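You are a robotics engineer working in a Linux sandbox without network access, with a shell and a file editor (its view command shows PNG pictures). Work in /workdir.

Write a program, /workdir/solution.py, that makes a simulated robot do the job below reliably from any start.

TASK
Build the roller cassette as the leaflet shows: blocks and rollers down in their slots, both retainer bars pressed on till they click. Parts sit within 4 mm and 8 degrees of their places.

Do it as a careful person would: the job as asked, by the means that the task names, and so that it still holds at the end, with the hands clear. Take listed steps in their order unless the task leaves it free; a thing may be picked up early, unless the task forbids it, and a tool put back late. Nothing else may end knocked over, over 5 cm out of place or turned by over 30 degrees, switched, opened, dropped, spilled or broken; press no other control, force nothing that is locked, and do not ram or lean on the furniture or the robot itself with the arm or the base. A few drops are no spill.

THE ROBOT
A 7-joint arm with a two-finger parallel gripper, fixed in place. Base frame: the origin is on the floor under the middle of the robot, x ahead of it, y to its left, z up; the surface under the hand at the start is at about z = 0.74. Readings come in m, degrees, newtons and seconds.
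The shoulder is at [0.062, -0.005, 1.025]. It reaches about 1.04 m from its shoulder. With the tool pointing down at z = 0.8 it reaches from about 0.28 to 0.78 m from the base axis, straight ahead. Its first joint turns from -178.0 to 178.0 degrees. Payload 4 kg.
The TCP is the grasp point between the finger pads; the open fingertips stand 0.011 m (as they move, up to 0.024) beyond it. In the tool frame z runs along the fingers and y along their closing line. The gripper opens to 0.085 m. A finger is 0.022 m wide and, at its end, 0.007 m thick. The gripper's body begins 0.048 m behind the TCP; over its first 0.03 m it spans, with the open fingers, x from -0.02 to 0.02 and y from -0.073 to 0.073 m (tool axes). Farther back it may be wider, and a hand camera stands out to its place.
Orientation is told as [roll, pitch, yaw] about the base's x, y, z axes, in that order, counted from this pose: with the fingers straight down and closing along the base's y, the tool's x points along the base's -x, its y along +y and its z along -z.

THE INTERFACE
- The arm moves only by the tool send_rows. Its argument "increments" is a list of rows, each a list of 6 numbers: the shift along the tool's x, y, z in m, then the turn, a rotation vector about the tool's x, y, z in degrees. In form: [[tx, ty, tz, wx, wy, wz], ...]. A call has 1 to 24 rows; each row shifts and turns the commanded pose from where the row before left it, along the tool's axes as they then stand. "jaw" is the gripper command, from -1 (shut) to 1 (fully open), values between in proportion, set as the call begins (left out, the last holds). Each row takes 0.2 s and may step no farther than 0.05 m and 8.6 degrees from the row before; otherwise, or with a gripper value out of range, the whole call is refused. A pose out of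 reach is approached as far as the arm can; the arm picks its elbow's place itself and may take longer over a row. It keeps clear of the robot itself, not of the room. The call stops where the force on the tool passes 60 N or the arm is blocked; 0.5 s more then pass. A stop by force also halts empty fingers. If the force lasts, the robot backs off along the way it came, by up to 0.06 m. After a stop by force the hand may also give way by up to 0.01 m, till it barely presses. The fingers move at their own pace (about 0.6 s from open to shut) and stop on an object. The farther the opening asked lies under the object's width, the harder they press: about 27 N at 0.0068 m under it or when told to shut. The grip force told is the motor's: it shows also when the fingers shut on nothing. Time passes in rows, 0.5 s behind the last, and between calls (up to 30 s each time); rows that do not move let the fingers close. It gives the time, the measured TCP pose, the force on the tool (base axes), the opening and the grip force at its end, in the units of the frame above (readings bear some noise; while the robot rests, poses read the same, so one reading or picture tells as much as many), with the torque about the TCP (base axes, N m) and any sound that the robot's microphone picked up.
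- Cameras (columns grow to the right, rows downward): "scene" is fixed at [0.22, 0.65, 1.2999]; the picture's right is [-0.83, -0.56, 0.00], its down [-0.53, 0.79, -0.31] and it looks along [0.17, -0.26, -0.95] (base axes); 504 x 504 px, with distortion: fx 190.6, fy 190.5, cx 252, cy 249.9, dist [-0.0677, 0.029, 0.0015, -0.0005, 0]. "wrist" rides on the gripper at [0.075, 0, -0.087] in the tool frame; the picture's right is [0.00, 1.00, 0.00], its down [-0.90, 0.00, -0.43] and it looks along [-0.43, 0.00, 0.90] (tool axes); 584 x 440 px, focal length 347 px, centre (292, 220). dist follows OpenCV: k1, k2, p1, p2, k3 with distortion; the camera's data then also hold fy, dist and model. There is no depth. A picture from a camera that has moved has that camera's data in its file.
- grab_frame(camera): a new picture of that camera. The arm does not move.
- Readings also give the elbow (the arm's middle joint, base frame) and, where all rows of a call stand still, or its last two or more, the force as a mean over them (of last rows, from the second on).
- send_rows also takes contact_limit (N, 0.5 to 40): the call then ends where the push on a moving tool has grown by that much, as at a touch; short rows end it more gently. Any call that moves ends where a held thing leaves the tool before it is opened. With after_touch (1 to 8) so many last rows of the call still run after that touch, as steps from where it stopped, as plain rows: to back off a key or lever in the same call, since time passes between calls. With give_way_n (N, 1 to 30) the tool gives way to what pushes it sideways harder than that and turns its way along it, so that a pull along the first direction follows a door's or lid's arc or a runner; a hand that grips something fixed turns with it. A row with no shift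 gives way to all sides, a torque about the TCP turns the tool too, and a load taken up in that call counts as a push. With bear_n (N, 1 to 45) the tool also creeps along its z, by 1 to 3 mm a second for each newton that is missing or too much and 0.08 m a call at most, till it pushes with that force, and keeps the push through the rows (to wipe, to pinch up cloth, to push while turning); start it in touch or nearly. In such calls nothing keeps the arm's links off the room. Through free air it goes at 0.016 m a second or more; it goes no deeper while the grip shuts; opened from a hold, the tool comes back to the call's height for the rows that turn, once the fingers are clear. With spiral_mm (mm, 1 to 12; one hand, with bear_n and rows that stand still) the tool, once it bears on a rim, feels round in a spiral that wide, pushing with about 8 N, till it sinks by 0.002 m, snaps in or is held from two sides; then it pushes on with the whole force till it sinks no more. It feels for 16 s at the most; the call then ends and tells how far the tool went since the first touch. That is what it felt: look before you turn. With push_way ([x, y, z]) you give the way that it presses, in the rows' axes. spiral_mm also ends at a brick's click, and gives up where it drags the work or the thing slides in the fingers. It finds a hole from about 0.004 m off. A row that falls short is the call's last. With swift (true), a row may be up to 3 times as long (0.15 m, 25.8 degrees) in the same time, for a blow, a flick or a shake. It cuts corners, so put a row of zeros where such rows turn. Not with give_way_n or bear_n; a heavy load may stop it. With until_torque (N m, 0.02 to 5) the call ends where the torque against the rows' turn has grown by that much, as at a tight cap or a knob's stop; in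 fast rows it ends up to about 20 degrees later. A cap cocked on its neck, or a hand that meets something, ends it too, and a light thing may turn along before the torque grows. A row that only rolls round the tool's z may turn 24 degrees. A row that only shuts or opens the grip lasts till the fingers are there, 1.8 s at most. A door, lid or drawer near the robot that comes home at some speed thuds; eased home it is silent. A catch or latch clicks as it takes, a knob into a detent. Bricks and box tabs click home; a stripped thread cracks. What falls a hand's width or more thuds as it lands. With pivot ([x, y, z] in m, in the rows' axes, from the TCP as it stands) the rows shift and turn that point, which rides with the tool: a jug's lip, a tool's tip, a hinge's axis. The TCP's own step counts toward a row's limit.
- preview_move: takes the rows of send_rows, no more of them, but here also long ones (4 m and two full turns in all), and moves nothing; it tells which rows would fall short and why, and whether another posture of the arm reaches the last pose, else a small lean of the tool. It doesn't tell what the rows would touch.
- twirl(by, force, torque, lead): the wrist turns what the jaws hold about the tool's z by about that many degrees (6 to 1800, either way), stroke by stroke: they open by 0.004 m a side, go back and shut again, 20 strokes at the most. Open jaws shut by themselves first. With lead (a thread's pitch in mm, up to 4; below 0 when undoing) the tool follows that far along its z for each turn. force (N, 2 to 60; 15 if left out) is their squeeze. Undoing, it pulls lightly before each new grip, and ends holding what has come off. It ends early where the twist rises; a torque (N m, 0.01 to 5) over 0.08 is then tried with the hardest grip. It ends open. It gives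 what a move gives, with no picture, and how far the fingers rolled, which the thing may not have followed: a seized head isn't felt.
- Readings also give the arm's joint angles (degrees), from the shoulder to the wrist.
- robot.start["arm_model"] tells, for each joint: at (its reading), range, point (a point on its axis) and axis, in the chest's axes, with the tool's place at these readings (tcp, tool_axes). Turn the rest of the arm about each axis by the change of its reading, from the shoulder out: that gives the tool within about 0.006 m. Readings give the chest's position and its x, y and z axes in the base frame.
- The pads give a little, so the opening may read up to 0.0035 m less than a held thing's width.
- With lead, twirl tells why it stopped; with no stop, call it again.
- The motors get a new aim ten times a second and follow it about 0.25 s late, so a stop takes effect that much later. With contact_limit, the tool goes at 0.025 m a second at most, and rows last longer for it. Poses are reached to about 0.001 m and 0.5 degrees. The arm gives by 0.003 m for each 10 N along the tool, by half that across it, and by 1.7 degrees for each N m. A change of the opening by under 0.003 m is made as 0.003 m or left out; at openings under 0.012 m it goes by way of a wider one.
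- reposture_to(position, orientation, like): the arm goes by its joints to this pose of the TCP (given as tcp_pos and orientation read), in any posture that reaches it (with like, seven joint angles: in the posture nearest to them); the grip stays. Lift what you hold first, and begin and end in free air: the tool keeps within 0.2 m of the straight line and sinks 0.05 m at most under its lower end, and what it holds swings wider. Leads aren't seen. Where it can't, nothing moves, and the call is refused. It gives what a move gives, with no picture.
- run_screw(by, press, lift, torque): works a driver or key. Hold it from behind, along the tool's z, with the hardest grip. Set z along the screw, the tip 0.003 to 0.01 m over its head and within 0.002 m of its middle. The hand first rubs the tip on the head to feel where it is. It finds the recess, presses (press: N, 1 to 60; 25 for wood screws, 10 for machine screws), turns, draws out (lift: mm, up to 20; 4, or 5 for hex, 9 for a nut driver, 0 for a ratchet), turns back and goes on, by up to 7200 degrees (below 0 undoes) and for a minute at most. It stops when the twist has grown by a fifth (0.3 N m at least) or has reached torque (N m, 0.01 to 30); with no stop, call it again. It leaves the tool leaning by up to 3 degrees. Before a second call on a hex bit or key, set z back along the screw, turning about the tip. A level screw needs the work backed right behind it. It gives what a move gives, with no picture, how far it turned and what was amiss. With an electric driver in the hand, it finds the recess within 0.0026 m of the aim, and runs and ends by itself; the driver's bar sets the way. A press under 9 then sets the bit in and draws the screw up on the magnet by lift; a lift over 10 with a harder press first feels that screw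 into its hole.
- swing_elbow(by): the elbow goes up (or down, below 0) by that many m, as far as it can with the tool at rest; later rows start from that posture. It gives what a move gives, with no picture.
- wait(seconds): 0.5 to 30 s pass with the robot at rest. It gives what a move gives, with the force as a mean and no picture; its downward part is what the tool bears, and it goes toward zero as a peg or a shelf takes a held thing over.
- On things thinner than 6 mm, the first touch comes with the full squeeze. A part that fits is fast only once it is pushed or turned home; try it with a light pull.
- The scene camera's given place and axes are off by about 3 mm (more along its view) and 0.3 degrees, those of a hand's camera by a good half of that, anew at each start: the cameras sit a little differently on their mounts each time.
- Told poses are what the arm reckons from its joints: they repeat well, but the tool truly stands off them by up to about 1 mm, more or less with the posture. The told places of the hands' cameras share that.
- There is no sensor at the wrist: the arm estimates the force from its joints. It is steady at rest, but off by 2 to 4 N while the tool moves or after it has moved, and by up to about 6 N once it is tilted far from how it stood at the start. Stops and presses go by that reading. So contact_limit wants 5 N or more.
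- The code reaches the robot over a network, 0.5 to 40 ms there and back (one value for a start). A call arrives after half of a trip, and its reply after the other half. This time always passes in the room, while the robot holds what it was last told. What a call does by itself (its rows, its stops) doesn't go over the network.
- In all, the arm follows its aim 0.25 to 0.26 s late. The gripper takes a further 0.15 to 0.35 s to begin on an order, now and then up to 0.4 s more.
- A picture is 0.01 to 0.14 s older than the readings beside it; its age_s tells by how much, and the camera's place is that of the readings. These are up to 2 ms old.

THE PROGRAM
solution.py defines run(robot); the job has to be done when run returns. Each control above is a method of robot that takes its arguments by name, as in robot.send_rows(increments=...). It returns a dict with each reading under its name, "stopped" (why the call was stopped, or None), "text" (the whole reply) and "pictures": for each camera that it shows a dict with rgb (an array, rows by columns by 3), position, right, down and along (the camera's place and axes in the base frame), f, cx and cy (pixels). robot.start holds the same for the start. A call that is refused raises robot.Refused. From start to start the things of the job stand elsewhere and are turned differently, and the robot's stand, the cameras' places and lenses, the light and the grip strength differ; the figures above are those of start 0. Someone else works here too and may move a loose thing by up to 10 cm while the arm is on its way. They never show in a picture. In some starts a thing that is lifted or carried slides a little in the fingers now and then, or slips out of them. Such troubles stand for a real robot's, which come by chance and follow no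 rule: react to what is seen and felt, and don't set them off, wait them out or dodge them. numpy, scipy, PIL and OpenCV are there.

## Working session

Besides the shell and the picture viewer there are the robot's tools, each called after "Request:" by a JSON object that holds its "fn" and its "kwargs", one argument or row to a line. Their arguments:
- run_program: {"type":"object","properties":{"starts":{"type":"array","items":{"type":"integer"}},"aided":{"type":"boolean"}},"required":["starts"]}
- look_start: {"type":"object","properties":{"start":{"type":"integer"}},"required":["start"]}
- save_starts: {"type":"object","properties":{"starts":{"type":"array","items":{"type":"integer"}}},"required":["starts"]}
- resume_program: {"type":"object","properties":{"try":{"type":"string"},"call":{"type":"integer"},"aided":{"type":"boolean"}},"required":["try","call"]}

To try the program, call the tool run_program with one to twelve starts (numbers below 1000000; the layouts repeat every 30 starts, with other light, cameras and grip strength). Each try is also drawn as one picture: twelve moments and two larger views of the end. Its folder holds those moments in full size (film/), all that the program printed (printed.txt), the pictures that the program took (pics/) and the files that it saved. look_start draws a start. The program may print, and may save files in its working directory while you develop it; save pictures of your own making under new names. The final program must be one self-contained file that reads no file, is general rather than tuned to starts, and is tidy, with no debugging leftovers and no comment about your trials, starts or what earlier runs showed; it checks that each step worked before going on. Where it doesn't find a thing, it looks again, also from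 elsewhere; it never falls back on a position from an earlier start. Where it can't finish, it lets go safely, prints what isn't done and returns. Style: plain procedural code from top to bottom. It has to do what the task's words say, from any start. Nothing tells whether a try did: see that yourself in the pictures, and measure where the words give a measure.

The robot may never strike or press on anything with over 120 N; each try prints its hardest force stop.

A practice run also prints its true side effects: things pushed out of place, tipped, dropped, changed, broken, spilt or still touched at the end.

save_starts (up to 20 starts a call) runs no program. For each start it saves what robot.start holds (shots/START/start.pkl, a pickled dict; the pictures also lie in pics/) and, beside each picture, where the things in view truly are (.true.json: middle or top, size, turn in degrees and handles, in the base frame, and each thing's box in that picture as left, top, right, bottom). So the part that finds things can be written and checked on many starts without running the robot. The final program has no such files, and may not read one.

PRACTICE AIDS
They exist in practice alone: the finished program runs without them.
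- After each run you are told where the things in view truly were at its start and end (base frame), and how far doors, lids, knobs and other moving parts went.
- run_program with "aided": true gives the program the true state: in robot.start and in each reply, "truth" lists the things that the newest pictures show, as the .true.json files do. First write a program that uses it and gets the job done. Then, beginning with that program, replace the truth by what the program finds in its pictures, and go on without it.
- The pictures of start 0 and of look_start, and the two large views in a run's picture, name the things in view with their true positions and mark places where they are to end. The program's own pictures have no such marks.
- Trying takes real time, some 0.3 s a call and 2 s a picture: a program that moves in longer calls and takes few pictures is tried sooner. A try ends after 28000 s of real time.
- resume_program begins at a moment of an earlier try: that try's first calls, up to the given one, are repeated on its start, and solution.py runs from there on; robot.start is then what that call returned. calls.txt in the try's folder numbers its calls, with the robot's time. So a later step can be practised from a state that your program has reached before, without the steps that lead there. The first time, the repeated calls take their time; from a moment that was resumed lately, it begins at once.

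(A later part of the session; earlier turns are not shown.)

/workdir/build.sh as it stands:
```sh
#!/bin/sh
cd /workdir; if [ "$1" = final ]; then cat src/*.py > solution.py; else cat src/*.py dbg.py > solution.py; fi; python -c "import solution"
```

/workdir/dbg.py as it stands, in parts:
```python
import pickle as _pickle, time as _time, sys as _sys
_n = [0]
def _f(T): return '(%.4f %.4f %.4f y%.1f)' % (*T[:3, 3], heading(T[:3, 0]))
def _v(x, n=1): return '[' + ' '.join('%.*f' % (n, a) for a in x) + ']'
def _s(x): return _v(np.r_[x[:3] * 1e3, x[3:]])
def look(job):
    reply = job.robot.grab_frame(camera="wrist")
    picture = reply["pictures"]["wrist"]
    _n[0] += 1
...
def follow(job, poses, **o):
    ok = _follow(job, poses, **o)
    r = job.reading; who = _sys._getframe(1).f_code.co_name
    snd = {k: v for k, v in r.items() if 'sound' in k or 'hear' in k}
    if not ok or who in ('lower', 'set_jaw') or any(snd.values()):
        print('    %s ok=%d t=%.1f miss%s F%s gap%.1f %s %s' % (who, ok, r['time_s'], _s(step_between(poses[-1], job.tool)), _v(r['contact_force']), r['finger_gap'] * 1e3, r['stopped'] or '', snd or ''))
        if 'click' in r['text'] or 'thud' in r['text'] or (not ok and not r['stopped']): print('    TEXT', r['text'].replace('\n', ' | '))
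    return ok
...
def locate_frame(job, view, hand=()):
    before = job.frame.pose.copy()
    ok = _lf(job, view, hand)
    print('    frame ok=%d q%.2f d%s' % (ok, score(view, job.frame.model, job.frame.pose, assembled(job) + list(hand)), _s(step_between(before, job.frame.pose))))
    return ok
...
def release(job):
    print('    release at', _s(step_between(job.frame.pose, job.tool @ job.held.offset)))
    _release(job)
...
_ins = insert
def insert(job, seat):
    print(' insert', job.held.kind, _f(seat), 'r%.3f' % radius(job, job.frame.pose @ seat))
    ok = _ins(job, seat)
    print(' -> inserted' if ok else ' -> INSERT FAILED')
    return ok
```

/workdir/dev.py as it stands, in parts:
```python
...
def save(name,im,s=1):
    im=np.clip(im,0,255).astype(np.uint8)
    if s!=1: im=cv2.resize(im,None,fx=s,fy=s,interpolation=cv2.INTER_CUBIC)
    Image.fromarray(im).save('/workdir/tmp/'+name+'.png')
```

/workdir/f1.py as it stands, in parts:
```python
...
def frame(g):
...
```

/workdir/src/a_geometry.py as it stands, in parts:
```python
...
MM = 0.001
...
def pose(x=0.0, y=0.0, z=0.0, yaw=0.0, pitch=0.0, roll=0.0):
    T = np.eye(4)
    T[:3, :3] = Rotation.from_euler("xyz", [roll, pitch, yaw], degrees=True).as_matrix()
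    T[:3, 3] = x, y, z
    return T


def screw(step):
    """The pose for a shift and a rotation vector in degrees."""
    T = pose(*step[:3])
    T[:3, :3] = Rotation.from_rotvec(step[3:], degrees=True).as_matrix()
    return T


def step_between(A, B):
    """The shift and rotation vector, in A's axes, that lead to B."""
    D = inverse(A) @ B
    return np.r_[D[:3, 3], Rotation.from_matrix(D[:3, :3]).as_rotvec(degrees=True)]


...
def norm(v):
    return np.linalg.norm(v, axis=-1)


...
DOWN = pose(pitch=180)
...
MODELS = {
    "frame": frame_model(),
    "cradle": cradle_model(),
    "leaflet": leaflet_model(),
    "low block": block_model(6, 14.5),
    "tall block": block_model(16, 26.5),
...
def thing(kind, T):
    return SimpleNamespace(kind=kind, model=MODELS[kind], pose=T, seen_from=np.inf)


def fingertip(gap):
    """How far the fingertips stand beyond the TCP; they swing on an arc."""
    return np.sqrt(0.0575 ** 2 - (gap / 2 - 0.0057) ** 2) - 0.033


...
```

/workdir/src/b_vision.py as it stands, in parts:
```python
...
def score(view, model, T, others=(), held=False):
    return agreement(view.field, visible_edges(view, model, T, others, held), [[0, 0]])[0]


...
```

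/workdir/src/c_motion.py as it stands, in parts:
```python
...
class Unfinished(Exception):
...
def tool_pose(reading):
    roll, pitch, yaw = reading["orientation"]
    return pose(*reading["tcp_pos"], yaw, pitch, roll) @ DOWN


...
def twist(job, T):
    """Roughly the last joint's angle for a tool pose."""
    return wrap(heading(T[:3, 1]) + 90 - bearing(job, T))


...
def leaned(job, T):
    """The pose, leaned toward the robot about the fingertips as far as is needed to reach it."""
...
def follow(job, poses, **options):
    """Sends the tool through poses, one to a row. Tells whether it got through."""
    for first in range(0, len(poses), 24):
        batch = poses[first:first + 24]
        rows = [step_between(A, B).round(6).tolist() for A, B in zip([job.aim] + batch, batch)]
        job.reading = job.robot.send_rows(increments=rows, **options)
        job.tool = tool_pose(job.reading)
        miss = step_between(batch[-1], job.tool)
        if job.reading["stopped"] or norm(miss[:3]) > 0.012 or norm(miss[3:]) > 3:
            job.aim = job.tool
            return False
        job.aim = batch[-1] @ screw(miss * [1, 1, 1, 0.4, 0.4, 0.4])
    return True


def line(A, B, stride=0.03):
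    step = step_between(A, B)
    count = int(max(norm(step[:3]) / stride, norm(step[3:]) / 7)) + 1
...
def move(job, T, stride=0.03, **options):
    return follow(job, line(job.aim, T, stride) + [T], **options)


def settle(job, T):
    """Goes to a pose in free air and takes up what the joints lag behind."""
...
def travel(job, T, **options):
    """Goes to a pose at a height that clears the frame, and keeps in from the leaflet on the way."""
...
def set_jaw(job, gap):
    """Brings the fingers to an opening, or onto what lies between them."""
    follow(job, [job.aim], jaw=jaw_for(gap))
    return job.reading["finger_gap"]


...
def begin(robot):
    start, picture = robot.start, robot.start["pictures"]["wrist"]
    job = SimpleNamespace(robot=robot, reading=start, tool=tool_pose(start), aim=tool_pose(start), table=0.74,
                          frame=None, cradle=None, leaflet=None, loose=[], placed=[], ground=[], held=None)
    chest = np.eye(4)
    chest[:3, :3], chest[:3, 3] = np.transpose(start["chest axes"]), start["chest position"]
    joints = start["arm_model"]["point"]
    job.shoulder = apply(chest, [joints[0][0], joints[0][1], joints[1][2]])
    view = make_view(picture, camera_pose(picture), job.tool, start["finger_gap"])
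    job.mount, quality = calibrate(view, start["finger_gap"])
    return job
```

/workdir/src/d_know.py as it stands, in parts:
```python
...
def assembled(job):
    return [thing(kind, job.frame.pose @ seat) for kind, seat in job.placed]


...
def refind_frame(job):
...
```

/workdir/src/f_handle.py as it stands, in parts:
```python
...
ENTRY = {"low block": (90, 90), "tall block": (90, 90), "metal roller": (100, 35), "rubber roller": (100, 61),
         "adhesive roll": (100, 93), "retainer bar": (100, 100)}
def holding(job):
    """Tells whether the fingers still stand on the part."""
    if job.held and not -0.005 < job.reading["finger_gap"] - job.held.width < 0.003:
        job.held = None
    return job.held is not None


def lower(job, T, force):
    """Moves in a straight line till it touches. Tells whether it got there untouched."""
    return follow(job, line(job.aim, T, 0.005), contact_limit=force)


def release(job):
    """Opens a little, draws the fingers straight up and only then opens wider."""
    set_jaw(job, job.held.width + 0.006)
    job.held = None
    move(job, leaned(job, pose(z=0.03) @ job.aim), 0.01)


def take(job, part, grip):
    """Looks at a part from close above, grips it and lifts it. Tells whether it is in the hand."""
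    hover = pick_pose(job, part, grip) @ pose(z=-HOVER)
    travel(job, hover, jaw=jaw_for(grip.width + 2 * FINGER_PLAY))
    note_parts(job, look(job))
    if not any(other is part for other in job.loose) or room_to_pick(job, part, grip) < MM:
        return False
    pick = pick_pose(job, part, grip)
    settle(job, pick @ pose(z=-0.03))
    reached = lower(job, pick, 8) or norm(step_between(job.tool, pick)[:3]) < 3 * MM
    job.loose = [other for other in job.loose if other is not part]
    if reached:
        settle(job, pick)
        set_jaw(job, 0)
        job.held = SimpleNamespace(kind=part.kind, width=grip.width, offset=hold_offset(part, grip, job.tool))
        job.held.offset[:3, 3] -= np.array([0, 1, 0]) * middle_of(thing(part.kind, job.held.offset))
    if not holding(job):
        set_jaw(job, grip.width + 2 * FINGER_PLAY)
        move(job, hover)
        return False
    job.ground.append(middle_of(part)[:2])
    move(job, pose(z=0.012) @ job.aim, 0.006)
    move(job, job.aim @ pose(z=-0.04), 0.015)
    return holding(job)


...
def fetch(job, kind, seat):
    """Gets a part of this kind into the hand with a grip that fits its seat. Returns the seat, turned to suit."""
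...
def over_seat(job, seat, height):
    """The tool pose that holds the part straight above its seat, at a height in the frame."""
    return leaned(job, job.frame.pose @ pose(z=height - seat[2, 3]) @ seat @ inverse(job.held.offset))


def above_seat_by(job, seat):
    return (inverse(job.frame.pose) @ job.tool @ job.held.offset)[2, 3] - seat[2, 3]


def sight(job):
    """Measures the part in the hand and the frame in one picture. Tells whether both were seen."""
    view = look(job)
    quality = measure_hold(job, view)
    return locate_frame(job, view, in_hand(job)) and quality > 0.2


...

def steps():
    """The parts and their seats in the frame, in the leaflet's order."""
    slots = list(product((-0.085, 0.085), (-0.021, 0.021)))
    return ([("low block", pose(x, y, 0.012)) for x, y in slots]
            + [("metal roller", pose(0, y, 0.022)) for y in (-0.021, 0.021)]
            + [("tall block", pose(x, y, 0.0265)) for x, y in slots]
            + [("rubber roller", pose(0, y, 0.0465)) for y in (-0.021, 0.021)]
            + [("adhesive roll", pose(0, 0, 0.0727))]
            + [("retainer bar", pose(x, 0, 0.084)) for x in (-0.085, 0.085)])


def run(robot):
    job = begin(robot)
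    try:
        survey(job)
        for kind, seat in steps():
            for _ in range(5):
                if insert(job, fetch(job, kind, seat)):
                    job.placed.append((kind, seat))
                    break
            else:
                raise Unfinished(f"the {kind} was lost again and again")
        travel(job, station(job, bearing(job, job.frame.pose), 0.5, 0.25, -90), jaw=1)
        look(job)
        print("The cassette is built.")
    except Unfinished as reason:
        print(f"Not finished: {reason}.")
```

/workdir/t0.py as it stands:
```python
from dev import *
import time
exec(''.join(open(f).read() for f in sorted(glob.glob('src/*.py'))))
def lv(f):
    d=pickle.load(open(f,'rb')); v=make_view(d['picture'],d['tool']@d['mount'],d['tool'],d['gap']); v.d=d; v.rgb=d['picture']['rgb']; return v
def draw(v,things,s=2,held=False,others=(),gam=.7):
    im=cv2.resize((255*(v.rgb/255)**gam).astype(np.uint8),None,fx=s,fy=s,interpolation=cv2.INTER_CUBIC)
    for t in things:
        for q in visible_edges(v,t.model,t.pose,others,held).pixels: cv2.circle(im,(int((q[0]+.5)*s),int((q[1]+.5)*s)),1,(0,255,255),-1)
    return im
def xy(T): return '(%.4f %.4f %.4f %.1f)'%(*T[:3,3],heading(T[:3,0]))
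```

Request:
{"fn": "run_program", "kwargs": {
  "starts": [8]
}}

```text
start 8: the program ran to its end; ended at 672 s after 457 calls; force stops 0; side effects: none; picture: runs/009_start8/film.png
truly, at the start (base frame, m): cassette frame middle [0.37, 0.422, 0.787], turned -145.0 degrees; low bearing block middle [0.57, 0.084, 0.747], turned 110.0 degrees; low bearing block middle [0.524, 0.26, 0.747], turned -164.0 degrees; low bearing block middle [0.488, 0.535, 0.747], turned -26.0 degrees; low bearing block middle [0.74, 0.194, 0.747], turned 17.0 degrees; tall bearing block middle [0.658, 0.372, 0.753], turned 147.0 degrees; tall bearing block middle [0.543, 0.497, 0.753], turned 5.0 degrees; tall bearing block middle [0.47, 0.342, 0.753], turned -128.0 degrees; tall bearing block middle [0.718, 0.028, 0.753], turned 103.0 degrees; metal roller middle [0.105, 0.602, 0.77], turned -73.0 degrees; rubber roller middle [0.153, 0.617, 0.77], turned -73.0 degrees; metal roller middle [0.201, 0.632, 0.77], turned -73.0 degrees; rubber roller middle [0.248, 0.647, 0.77], turned -73.0 degrees; adhesive roll middle [0.305, 0.664, 0.77], turned -73.0 degrees; retainer bar middle [0.798, 0.269, 0.749], turned -58.0 degrees; retainer bar middle [0.582, 0.183, 0.749], turned -101.0 degrees
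truly, at the end (base frame, m): cassette frame middle [0.37, 0.423, 0.787], turned -145.0 degrees; low bearing block middle [0.428, 0.489, 0.761], turned 35.0 degrees; tall bearing block middle [0.452, 0.454, 0.782], turned -145.0 degrees; tall bearing block middle [0.289, 0.391, 0.782], turned 35.0 degrees; tall bearing block middle [0.313, 0.356, 0.782], turned -145.0 degrees; tall bearing block middle [0.428, 0.489, 0.782], turned -145.0 degrees; metal roller middle [0.359, 0.441, 0.764], turned -145.0 degrees; rubber roller middle [0.357, 0.44, 0.789], turned -145.0 degrees; metal roller middle [0.383, 0.406, 0.764], turned -145.0 degrees; rubber roller middle [0.382, 0.404, 0.789], turned -145.0 degrees; adhesive roll middle [0.369, 0.422, 0.815], turned -145.0 degrees; retainer bar middle [0.44, 0.471, 0.835], turned 35.0 degrees; retainer bar middle [0.301, 0.374, 0.835], turned 35.0 degrees; roller cradle middle [0.209, 0.634, 0.756], turned -73.0 degrees; leaflet middle [0.635, 0.713, 0.873], turned -50.0 degrees
0, -160.0] | chest position: [0.0001, 0.0001, 1.0247] | chest axes: [[1.0, 0.0, 0.0], [0.0, 1.0, 0.0], [0.0, 0.0, 1.0]]
 -> inserted
 take retainer bar (0.7980 0.2684 0.7392 y122.2) up1.0 r0.785 ax0 p15 r0 tw12
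  look v047 take t=611
    lower ok=1 t=617.9 miss[-0.0 -0.0 -0.2 -0.1 0.1 0.0] F[0.5 0.2 2.2] gap28.1  
    set_jaw ok=1 t=620.0 miss[-0.0 -0.1 -0.1 0.1 -0.1 0.0] F[-0.8 -0.2 0.4] gap16.0  
 put_down
  look v048 put_down t=627
    hold q0.77 d[-0.8 0.0 1.5] rot[0.3 -0.5 -0.2]
    lower ok=1 t=631.1 miss[0.7 -0.3 -0.3 -0.1 -0.3 0.1] F[-0.7 1.0 1.8] gap16.0  
    release at [135.6 -345.9 -2.2 0.1 0.4 86.8]
    set_jaw ok=1 t=632.2 miss[-1.0 -0.1 1.1 -0.1 -0.2 0.0] F[0.0 -0.1 2.0] gap22.2  
 take retainer bar (0.6817 0.2186 0.7400 y122.1) up1.0 r0.659 ax0 p0 r0 tw13
  look v049 take t=637
    lower ok=1 t=642.6 miss[-0.5 0.5 0.2 0.1 -0.1 -0.0] F[-0.4 0.4 1.0] gap27.3  
    set_jaw ok=1 t=644.7 miss[0.3 -0.1 -0.1 -0.3 0.3 -0.0] F[-0.6 0.0 0.2] gap16.0  
 insert retainer bar (0.0850 0.0000 0.0840 y180.0) r0.606
  look v050 sight t=652
    hold q0.65 d[0.5 0.0 0.3] rot[0.0 1.5 0.1]
    frame ok=1 q0.72 d[-0.8 -0.4 0.7 0.0 0.0 -0.1]
  look v051 sight t=657
    hold q0.65 d[0.0 0.0 -0.1] rot[0.1 0.1 0.0]
    frame ok=1 q0.69 d[0.3 -0.5 -1.3 0.0 0.0 0.0]
    lower ok=0 t=662.9 miss[0.7 0.2 -8.1 -0.0 0.1 -0.1] F[-1.1 0.4 2.4] gap16.0 stopped in row 5: the force on the tool changed by as much as was asked; the commanded pose now lies on the row's line, as far along as the tool got 
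    lower ok=1 t=663.9 miss[-0.3 0.2 -7.7 -0.2 0.2 0.1] F[-4.2 -1.4 12.7] gap16.0  
    lower ok=1 t=664.8 miss[0.1 -0.0 -6.4 0.1 0.1 0.0] F[-8.4 -5.5 24.9] gap16.0  {'heard': 'snap'}
    lower ok=1 t=666.3 miss[0.2 0.3 -11.1 -0.4 0.2 0.0] F[-11.6 -8.6 38.6] gap15.6  
    release at [85.3 1.6 77.5 -1.0 -1.1 179.9]
    set_jaw ok=1 t=668.3 miss[-0.1 -0.3 0.5 0.2 0.0 0.0] F[0.0 0.0 -0.2] gap21.8  
    move ok=0 t=669.9 miss[-0.5 0.5 25.6 0.1 -0.2 -0.0] F[-1.5 0.2 0.1] gap21.8  
    TEXT time_s: 669.9 | tcp_pos: [0.4405, 0.4711, 0.8479] | orientation: [0.6, -0.9, -54.8] | contact_force: [-1.5, 0.2, 0.1] | torque: [-0.09, -0.2, -0.19] | finger_gap: 0.0218 | grip_force: 0.0 | joint angles: [55.2, 49.9, 7.9, 66.4, -5.6, 63.8, 77.5] | elbow: [0.2479, 0.2621, 1.2949] | joints allow a turn about the tool's z of: [280.0, -130.0] | chest position: [-0.0002, 0.0, 1.0247] | chest axes: [[1.0, 0.0, 0.0], [0.0, 1.0, 0.0], [0.0, 0.0, 1.0]]
 -> inserted
  look v052 run t=672
The cassette is built.
```

View /workdir/runs/009_start8/film.png

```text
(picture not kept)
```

```bash
cd /workdir; grep -v TEXT runs/009_start8/printed.txt | sed 's/: the force on the tool changed.*got//' | cut -c1-130 | sed -n '36,75p;96,150p;205,260p'
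```

```text
    set_jaw ok=1 t=54.0 miss[-0.3 -0.1 0.3 -0.2 -0.2 -0.3] F[0.3 -1.4 -0.5] gap18.7  
 insert low block (-0.0850 -0.0210 0.0120 y180.0) r0.437
  look v006 sight t=61
    hold q0.65 d[-0.6 -0.0 0.7] rot[0.0 0.2 -0.6]
    frame ok=1 q0.67 d[0.2 -0.2 0.0 -0.1 -0.1 0.0]
  look v007 sight t=65
    hold q0.72 d[-0.2 0.1 0.2] rot[-0.1 -0.2 -0.2]
    frame ok=1 q0.70 d[0.0 -0.1 0.1 0.0 0.0 -0.0]
    lower ok=1 t=71.4 miss[0.1 0.2 -4.1 0.0 0.0 -0.0] F[-1.2 -1.6 9.3] gap18.7  
    release at [-85.1 -20.7 12.1 0.0 -0.1 179.8]
    set_jaw ok=1 t=72.9 miss[-0.1 0.0 0.0 0.0 -0.0 0.0] F[-0.1 0.8 -0.3] gap24.2  
 -> inserted
 take low block (0.5242 0.2596 0.7400 y16.0) up1.0 r0.532 ax0 p0 r0 tw77
  look v008 take t=79
    lower ok=1 t=85.7 miss[-0.6 0.6 -0.0 -0.0 0.2 0.1] F[0.1 0.7 1.6] gap30.0  
    set_jaw ok=1 t=90.8 miss[0.4 -0.2 -0.3 0.1 -0.2 0.1] F[0.0 -0.3 0.5] gap18.7  
 insert low block (-0.0850 0.0210 0.0120 y0.0) r0.453
  look v009 sight t=97
    hold q0.61 d[0.4 -0.0 0.7] rot[0.0 0.3 -0.5]
    frame ok=1 q0.62 d[-0.1 0.1 0.2 0.0 0.0 0.0]
  look v010 sight t=102
    hold q0.69 d[-0.3 0.1 0.3] rot[-0.0 -0.3 -0.3]
    frame ok=1 q0.70 d[-0.1 -0.3 -0.2 0.0 0.0 -0.0]
    lower ok=0 t=110.3 miss[0.5 -0.2 -4.8 -0.0 0.1 -0.1] F[0.2 1.7 0.7] gap18.7 stopped in row 17 
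    release at [-85.3 21.2 12.8 -0.0 -0.0 -0.1]
    set_jaw ok=1 t=111.7 miss[-0.0 0.0 0.0 0.0 -0.0 0.0] F[0.3 1.9 -0.1] gap24.2  
 -> inserted
 take low block (0.5692 0.0861 0.7399 y109.1) up1.0 r0.516 ax0 p0 r0 tw9
  look v011 take t=119
    lower ok=1 t=126.0 miss[0.1 0.2 -0.3 0.1 0.3 -0.4] F[-1.4 0.5 1.4] gap30.4  
    set_jaw ok=1 t=130.9 miss[0.1 0.1 -0.2 -0.0 -0.1 -0.1] F[-1.4 0.0 1.1] gap18.7  
 insert low block (0.0850 -0.0210 0.0120 y180.0) r0.600
  look v012 sight t=138
    hold q0.61 d[-0.4 0.0 1.0] rot[0.0 0.5 -0.4]
    frame ok=1 q0.73 d[0.0 -0.3 -1.6 0.0 0.0 -0.1]
  look v013 sight t=143
    hold q0.67 d[-0.2 0.0 0.3] rot[-0.1 -0.3 -0.1]
    frame ok=1 q0.78 d[-0.0 -0.1 0.0 0.0 0.0 0.1]
    lower ok=0 t=151.2 miss[-0.0 -0.5 -6.2 0.3 0.4 -0.0] F[-1.3 -1.2 2.1] gap18.7 stopped in row 17 
    lower ok=1 t=152.2 miss[-0.1 0.2 -6.1 -0.2 0.1 -0.0] F[-3.2 -3.1 10.2] gap18.7  
 take metal roller (0.1979 0.6300 0.7716 y-72.9) up1.0 r0.645 ax1 p0 r-4 tw30
  look v017 take t=207
    lower ok=1 t=214.1 miss[0.2 -0.3 0.1 0.3 0.1 -0.1] F[0.4 -0.1 -0.3] gap36.3  
    set_jaw ok=1 t=216.2 miss[-0.3 1.5 -0.1 -0.2 0.0 0.5] F[3.0 0.9 1.0] gap24.2  
 insert metal roller (0.0000 -0.0210 0.0220 y180.0) r0.517
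  look v018 sight t=225
    hold q0.53 d[-1.2 0.0 2.8] rot[-0.0 -0.4 1.0]
    frame ok=1 q0.68 d[-0.3 0.7 0.2 0.0 0.0 0.0]
  look v019 sight t=229
    hold q0.56 d[-0.1 -0.0 0.2] rot[0.0 -0.1 0.0]
    frame ok=1 q0.72 d[0.2 0.3 -0.1 0.0 0.0 -0.0]
    lower ok=1 t=236.5 miss[0.4 0.2 0.3 0.2 -0.2 0.2] F[-0.2 0.7 -0.4] gap24.2  
    lower ok=1 t=241.6 miss[1.0 0.1 -3.7 0.1 -0.0 0.0] F[-0.2 0.1 3.6] gap24.2  
    release at [0.9 -21.0 21.7 0.3 -0.4 179.8]
    set_jaw ok=1 t=243.2 miss[-0.1 0.0 -0.3 -0.0 0.0 -0.0] F[0.9 -0.9 -0.3] gap30.4  
 -> inserted
 take metal roller (0.1062 0.6028 0.7703 y-72.7) up1.0 r0.604 ax1 p0 r0 tw22
  look v020 take t=250
    lower ok=1 t=256.6 miss[-0.1 -0.3 -0.6 0.2 0.4 -0.1] F[0.8 -0.1 0.6] gap36.3  
    set_jaw ok=1 t=261.5 miss[-0.5 0.6 -0.1 0.0 -0.1 -0.1] F[-0.8 0.1 -0.5] gap24.2  
 insert metal roller (0.0000 0.0210 0.0220 y180.0) r0.531
  look v021 sight t=268
    hold q0.55 d[-0.2 -0.0 1.4] rot[0.0 -0.4 -0.0]
    frame ok=1 q0.54 d[0.0 -0.6 -0.2 0.0 0.0 0.0]
  look v022 sight t=272
    hold q0.55 d[-0.0 -0.0 0.1] rot[0.0 -0.1 -0.0]
    frame ok=1 q0.55 d[-0.2 0.3 0.3 0.0 0.0 0.0]
    lower ok=1 t=279.7 miss[0.2 -0.5 0.8 -0.0 -0.2 0.2] F[-0.7 0.9 -1.6] gap24.2  
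    lower ok=1 t=285.0 miss[1.3 -0.8 -3.5 -0.0 -0.2 0.0] F[-0.1 -0.2 6.5] gap24.2  
    release at [1.7 21.8 21.5 0.2 -0.6 179.8]
    set_jaw ok=1 t=286.8 miss[0.1 0.1 -0.3 -0.0 -0.1 0.0] F[0.2 0.6 2.0] gap30.0  
 -> inserted
 take tall block (0.4702 0.3426 0.7400 y52.0) up1.0 r0.534 ax0 p0 r0 tw102
  look v023 take t=294
    lower ok=1 t=301.0 miss[-0.1 0.3 0.8 -0.1 0.1 0.1] F[0.5 0.3 1.7] gap30.0  
    set_jaw ok=1 t=306.1 miss[-0.7 -0.4 0.1 -0.1 0.1 0.0] F[0.6 0.6 -0.2] gap18.7  
 insert tall block (-0.0850 -0.0210 0.0265 y0.0) r0.436
  look v024 sight t=312
    hold q0.71 d[-0.9 -0.1 0.8] rot[-0.2 -0.4 0.3]
    frame ok=1 q0.55 d[0.6 -0.5 -0.3 0.0 0.0 0.1]
  look v025 sight t=316
    hold q0.71 d[-0.0 -0.0 0.1] rot[-0.1 0.2 0.0]
    frame ok=1 q0.54 d[-0.1 -0.1 -0.2 0.0 0.0 -0.1]
    lower ok=1 t=324.1 miss[0.1 0.3 -4.7 0.0 -0.0 -0.0] F[-0.5 -1.5 9.0] gap18.7  
    release at [-84.8 -21.1 27.2 0.1 -0.0 0.0]
    set_jaw ok=1 t=325.6 miss[-0.0 -0.3 -0.1 0.0 0.0 -0.0] F[0.2 -0.5 -0.1] gap25.4  
 -> inserted
 take tall block (0.5431 0.4971 0.7400 y5.1) up1.0 r0.693 ax0 p0 r0 tw49
  look v026 take t=331
    lower ok=1 t=338.8 miss[0.1 0.9 0.5 -0.2 0.0 -0.1] F[-0.1 0.6 -0.1] gap31.2  
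    set_jaw ok=1 t=342.7 miss[0.0 0.0 -0.2 -0.1 0.0 -0.1] F[-0.8 1.3 1.0] gap18.7  
 insert tall block (-0.0850 0.0210 0.0265 y0.0) r0.452
  look v027 sight t=349
    hold q0.71 d[-0.3 -0.1 1.0] rot[0.0 -0.3 -0.1]
    frame ok=1 q0.54 d[-0.0 0.1 0.3 0.0 0.0 0.1]
  look v038 take t=492
    lower ok=1 t=496.6 miss[0.2 -0.4 0.2 0.1 -0.1 -0.0] F[-0.3 0.3 2.4] gap35.9  
    set_jaw ok=1 t=501.5 miss[-0.3 -0.1 -0.1 0.1 -0.0 -0.0] F[-1.6 -3.3 2.9] gap23.8  
 insert rubber roller (0.0000 0.0210 0.0465 y180.0) r0.531
  look v039 sight t=508
    hold q0.63 d[-0.2 0.0 1.0] rot[0.0 -1.0 0.0]
    frame ok=1 q0.61 d[-0.2 0.2 0.3 0.0 0.0 -0.0]
  look v040 sight t=512
    hold q0.66 d[0.0 0.0 0.1] rot[0.0 -0.1 -0.0]
    frame ok=1 q0.60 d[-0.0 -0.3 -0.3 0.0 0.0 0.1]
    lower ok=1 t=515.5 miss[-0.0 -0.1 0.4 -0.0 0.1 0.0] F[0.2 1.0 -1.1] gap23.8  
    lower ok=0 t=518.1 miss[0.5 0.2 -3.5 0.1 -0.6 0.1] F[0.6 -0.3 1.6] gap23.8 stopped in row 4 
    release at [0.2 20.9 46.0 0.8 -0.1 179.9]
    set_jaw ok=1 t=519.6 miss[-0.5 0.2 0.2 -0.1 0.5 -0.0] F[-0.1 0.9 0.6] gap30.0  
 -> inserted
 take adhesive roll (0.3045 0.6650 0.7701 y-72.7) up1.0 r0.708 ax1 p0 r0 tw37
  look v041 take t=527
    lower ok=1 t=530.8 miss[0.1 -0.0 0.4 -0.2 0.0 -0.2] F[-0.6 0.7 0.0] gap56.2  
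    set_jaw ok=1 t=536.5 miss[0.0 -0.0 -0.4 -0.0 0.1 0.0] F[-1.0 -0.1 1.4] gap43.7  
 insert adhesive roll (0.0000 0.0000 0.0727 y180.0) r0.523
  look v042 sight t=544
    hold q0.56 d[-0.3 0.0 0.2] rot[0.0 0.5 -0.0]
    frame ok=1 q0.63 d[0.2 0.1 0.2 0.0 0.0 0.1]
  look v043 sight t=549
    hold q0.58 d[0.0 -0.0 0.0] rot[0.0 -0.0 0.0]
    frame ok=1 q0.65 d[-0.1 0.1 -0.0 0.0 0.0 -0.0]
    lower ok=1 t=554.1 miss[0.1 0.0 0.3 -0.1 -0.2 0.1] F[-0.1 0.8 -1.4] gap43.7  
    lower ok=1 t=559.4 miss[-0.2 0.3 -4.2 0.1 0.1 -0.1] F[-1.8 -2.9 7.8] gap43.7  
    release at [0.2 -0.1 72.9 0.5 0.4 -180.0]
    set_jaw ok=1 t=561.0 miss[0.1 -0.1 -0.2 0.1 -0.0 0.0] F[-0.4 -0.6 1.3] gap49.9  
 -> inserted
 take retainer bar (0.5820 0.1826 0.7385 y78.8) up1.0 r0.553 ax0 p0 r0 tw-31
  look v044 take t=567
    lower ok=1 t=573.0 miss[-0.4 0.6 -0.2 0.2 -0.3 -0.0] F[-1.3 0.3 1.2] gap28.1  
    set_jaw ok=1 t=577.9 miss[-0.0 -0.0 0.1 -0.2 0.2 -0.0] F[-0.4 0.3 -0.2] gap16.0  
 insert retainer bar (-0.0850 0.0000 0.0840 y180.0) r0.444
  look v045 sight t=587
    hold q0.65 d[0.2 0.0 -0.0] rot[0.2 0.2 0.0]
    frame ok=1 q0.55 d[0.4 -0.5 -0.4 0.0 0.0 0.1]
  look v046 sight t=591
    hold q0.71 d[-0.5 -0.0 0.2] rot[0.1 0.2 0.0]
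    frame ok=1 q0.58 d[0.6 0.1 -0.4 0.0 0.0 0.1]
    lower ok=0 t=597.4 miss[0.4 -0.7 -6.2 0.0 -0.0 0.0] F[-1.2 1.0 1.8] gap16.0 stopped in row 5 
    lower ok=1 t=598.3 miss[0.1 0.1 -5.9 0.0 -0.0 0.1] F[-2.6 -1.3 13.0] gap16.0  
    lower ok=1 t=599.7 miss[0.6 0.3 -8.6 0.0 0.2 0.1] F[-6.0 -7.0 30.3] gap15.6  {'heard': 'snap'}
    release at [-85.4 0.9 74.5 0.3 0.5 -180.0]
    set_jaw ok=1 t=602.1 miss[0.1 -0.4 -0.3 0.0 0.1 -0.0] F[-0.8 -0.8 2.0] gap22.2  
    move ok=0 t=603.7 miss[-1.6 0.3 14.9 0.3 -0.3 0.1] F[0.0 -0.4 -0.4] gap21.8  
 -> inserted
 take retainer bar (0.7980 0.2684 0.7392 y122.2) up1.0 r0.785 ax0 p15 r0 tw12
  look v047 take t=611
    lower ok=1 t=617.9 miss[-0.0 -0.0 -0.2 -0.1 0.1 0.0] F[0.5 0.2 2.2] gap28.1  
    set_jaw ok=1 t=620.0 miss[-0.0 -0.1 -0.1 0.1 -0.1 0.0] F[-0.8 -0.2 0.4] gap16.0  
 put_down
  look v048 put_down t=627
    hold q0.77 d[-0.8 0.0 1.5] rot[0.3 -0.5 -0.2]
```

```bash
cd /workdir && ls runs/009_start8 | grep -v '^v0' ; ls runs/009_start8/film runs/009_start8/pics | head -24; grep -n -i "snap\|heard" runs/009_start8/calls.txt | head -5; tail -3 runs/009_start8/calls.txt | cut -c1-300; grep -c . runs/009_start8/calls.txt; grep -i "heard" runs/009_start8/printed.txt | cut -c1-200; du -sh runs; df -h /workdir | tail -1
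```

```text
calls.txt
film
film.png
pics
printed.txt
solution.py
runs/009_start8/film:
00_0s.png
01_49s.png
02_73s.png
03_103s.png
04_133s.png
05_172s.png
06_225s.png
07_280s.png
08_349s.png
09_460s.png
10_567s.png
11_672s.png

runs/009_start8/pics:
000_scene.json
000_scene.png
000_wrist.json
000_wrist.png
002_wrist.json
002_wrist.png
005_wrist.json
005_wrist.png
007_wrist.json
455 669.9 s send_rows
456 672.2 s send_rows
457 672.2 s grab_frame
457
    lower ok=1 t=599.7 miss[0.6 0.3 -8.6 0.0 0.2 0.1] F[-6.0 -7.0 30.3] gap15.6  {'heard': 'snap'}
    lower ok=1 t=664.8 miss[0.1 -0.0 -6.4 0.1 0.1 0.0] F[-8.4 -5.5 24.9] gap16.0  {'heard': 'snap'}
206M	runs
/dev/vda        252G  1.7G   80G   3% /
```

```bash
cd /workdir && cat > m2.py <<'EOF'
from t0 import *
import sys
d=sys.argv[1]; ims=[]
for n in sys.argv[2:]:
    v=lv(f'runs/{d}/v{int(n.rstrip("r")):03d}.pkl'); th=[thing(k,T) for k,T in v.d['things']]
    im=draw(v,[] if n.endswith('r') else th,s=1); cv2.putText(im,n+' '+v.d['tag'],(5,20),0,.6,(255,255,255),2); ims.append(im)
if len(ims)==1: save('m',ims[0],2)
else:
    while len(ims)%2: ims.append(ims[0]*0)
    save('m',np.vstack([np.hstack(ims[i:i+2]) for i in range(0,len(ims),2)]))
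EOF
python m2.py 009_start8 7r 22r 31r 51r
```

```text
(no output)
```

View /workdir/tmp/m.png

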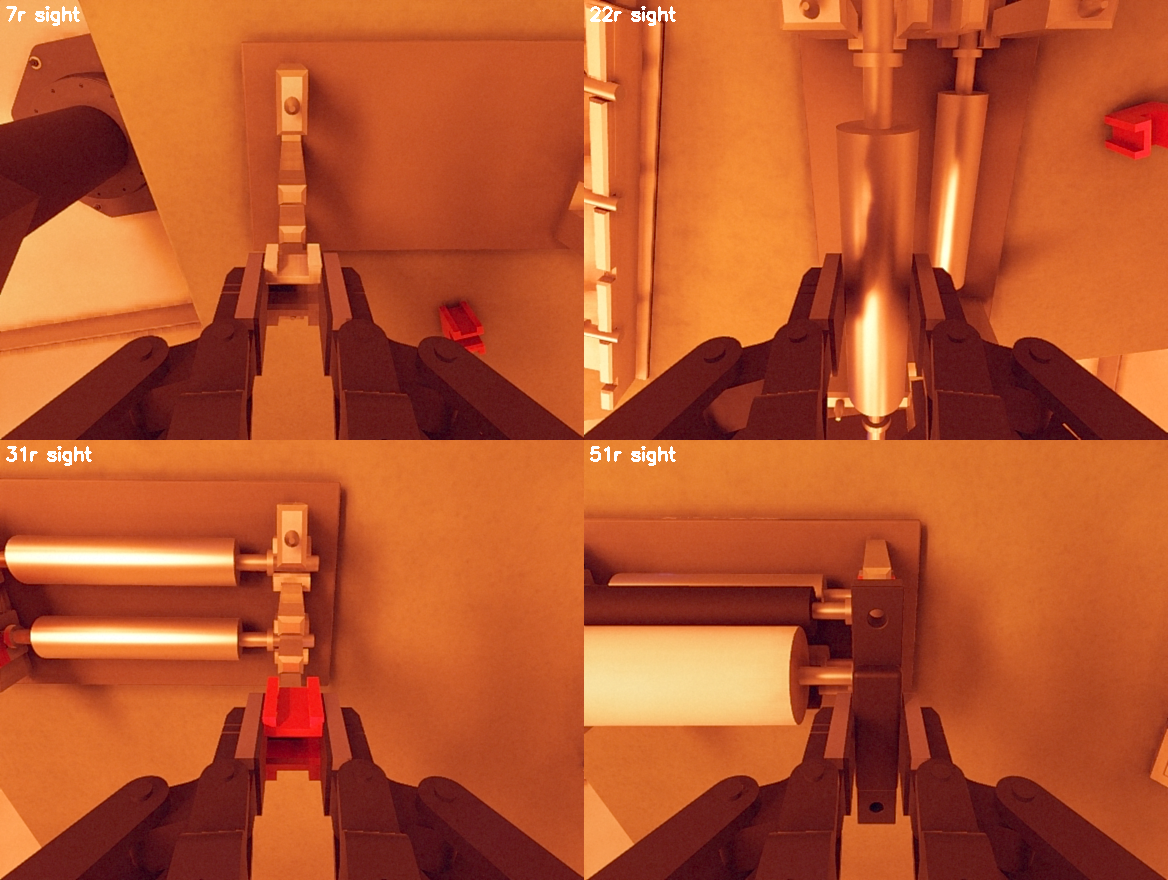

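```bash
cd /workdir && python - <<'EOF'
s=open('src/c_motion.py').read()
s=s.replace('''        job.tool = tool_pose(job.reading)
        miss = step_between(batch[-1], job.tool)
        if job.reading["stopped"] or norm(miss[:3]) > 0.012 or norm(miss[3:]) > 3:
            job.aim = job.tool
            return False
        job.aim = batch[-1] @ screw(miss * [1, 1, 1, 0.4, 0.4, 0.4])
    return True
''','''        job.tool = tool_pose(job.reading)
        job.clicked |= any(word in str(job.reading.get("heard")) for word in ("snap", "click"))
        miss = step_between(batch[-1], job.tool)
        if job.reading["stopped"] or norm(miss[:3]) > 0.02 or norm(miss[3:]) > 4:
            job.aim = job.tool
            return False
        # In free air the tool stands where it was sent, under load it gives way.
        loaded = norm(job.reading["contact_force"]) > 5
        job.aim = batch[-1] if loaded else batch[-1] @ screw(miss * [1, 1, 1, 0.4, 0.4, 0.4])
    return True
''')
s=s.replace("ground=[], held=None)","ground=[], held=None,\n                          clicked=False)")
open('src/c_motion.py','w').write(s)
s=open('src/f_handle.py').read()
s=s.replace('''    set_jaw(job, job.held.width + 0.006)
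    job.held = None
    move(job, leaned(job, pose(z=0.03) @ job.aim), 0.01)
''','''    move(job, pose(z=job.tool[2, 3] - job.aim[2, 3]) @ job.aim)
    set_jaw(job, job.held.width + 0.006)
    job.held = None
    move(job, leaned(job, pose(z=0.03) @ job.aim), 0.01)
''')
a=s.index('def insert'); b=s.index('def steps')
s=s[:a]+'''def insert(job, seat):
    """Lowers the held part into its seat and lets go. Tells whether it went all the way down."""
    entry, tight = (height * MM for height in ENTRY[job.held.kind])
    enough = 5 * MM if job.held.kind == "retainer bar" else 2 * MM
    for attempt in range(4):
        travel(job, over_seat(job, seat, entry + 0.03))
        if not holding(job):
            return False
        if not sight(job):
            refind_frame(job)
            continue
        settle(job, over_seat(job, seat, entry))
        if not (holding(job) and sight(job)):
            continue
        settle(job, over_seat(job, seat, entry))
        if not holding(job):
            return False
        if tight < entry and lower(job, over_seat(job, seat, tight), 8):
            settle(job, over_seat(job, seat, tight))
        for force in (9, 12, 15):
            if not holding(job):
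                return False
            lower(job, pose(z=-above_seat_by(job, seat) - 0.003) @ job.tool, force)
            if holding(job) and above_seat_by(job, seat) < enough:
                release(job)
                return True
        if not holding(job):
            return False
        lower(job, pose(z=entry - seat[2, 3] - above_seat_by(job, seat)) @ job.tool, 25)
    raise Unfinished("a part does not go into its place")


def sits(job, kind, seat):
    """Looks whether a part is in its seat."""
    above = pose(z=job.table + 0.145 - job.aim[2, 3]) @ job.aim
    move(job, leaned(job, above), 0.02)
    view = look(job)
    locate_frame(job, view)
    others, wanted = [job.frame] + assembled(job), job.frame.pose @ seat
    T = fit(view, MODELS[kind], wanted, (1, 1, 2, 0.3, 0.3, 0.5), others)
    return score(view, MODELS[kind], T, others) > 0.1 and norm(step_between(wanted, T)[:3]) < 5 * MM


def press(job, seat):
    """Presses a bar home with the shut fingertips on its rib, till it clicks."""
    rib = job.frame.pose @ seat @ pose(z=MODELS["retainer bar"].high[2])
    top = min((rib @ pose(z=fingertip(0), yaw=half_turn) @ DOWN for half_turn in (0, 180)),
              key=lambda T: abs(twist(job, T) - twist(job, job.tool)))
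    travel(job, leaned(job, pose(z=0.012) @ top), jaw=-1)
    settle(job, leaned(job, pose(z=0.012) @ top))
    lower(job, leaned(job, top), 6)
    while not job.clicked and job.reading["contact_force"][2] < 45 and job.aim[2, 3] > top[2, 3] - 0.02:
        move(job, pose(z=-0.002) @ job.aim)
    move(job, leaned(job, pose(z=0.03) @ top))
    if not job.clicked:
        raise Unfinished("a retainer bar did not click")


'''+s[b:]
s=s.replace('''                if insert(job, fetch(job, kind, seat)):
                    job.placed.append((kind, seat))
                    break
            else:
                raise Unfinished(f"the {kind} was lost again and again")
''','''                turned_seat = fetch(job, kind, seat)
                job.clicked = False
                if insert(job, turned_seat) and sits(job, kind, seat):
                    break
            else:
                raise Unfinished(f"the {kind} was lost again and again")
            if kind == "retainer bar" and not job.clicked:
                press(job, seat)
            job.placed.append((kind, seat))
''')
s=s.replace('''        settle(job, pick)
        set_jaw(job, 0)''','''        set_jaw(job, 0)''')
open('src/f_handle.py','w').write(s)
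s=open('dbg.py').read()
s=s.replace("_n = [0]\n","""_n = [0]
_log = open('log.txt', 'w', buffering=1)
_print = print
def print(*a):
    _print(*a, file=_log)
    if str(a[0]).startswith(('Not', 'The')): _print(*a)
""")
s=s.replace("if not ok or who in ('lower', 'set_jaw') or any(snd.values()):","if not ok or who in ('lower', 'set_jaw') or any(snd.values()) or norm(r['contact_force']) > 8 or (job.held and abs(r['finger_gap'] - job.held.width) > .003):")
s=s.replace("r['stopped'] or '', snd or ''))","(r['stopped'] or '').replace('the force on the tool changed by as much as was asked; the commanded pose now lies on the row\\'s line, as far along as the tool got', 'touch'), snd or ''))")
s+='''_sits = sits
def sits(job, kind, seat):
    global fit
    f0, last = fit, []
    def fit(view, model, start, freedom, others=(), *a, **k):
        T = f0(view, model, start, freedom, others, *a, **k); last[:] = [score(view, model, T, others), step_between(start, T)]; return T
    try: ok = _sits(job, kind, seat)
    finally: fit = f0
    print('    sits=%d %s q%.2f d%s' % (ok, kind, last[0], _s(last[1])))
    return ok
'''
open('dbg.py','w').write(s)
EOF
./build.sh; rm -f log.txt
```

```text
(no output)
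```

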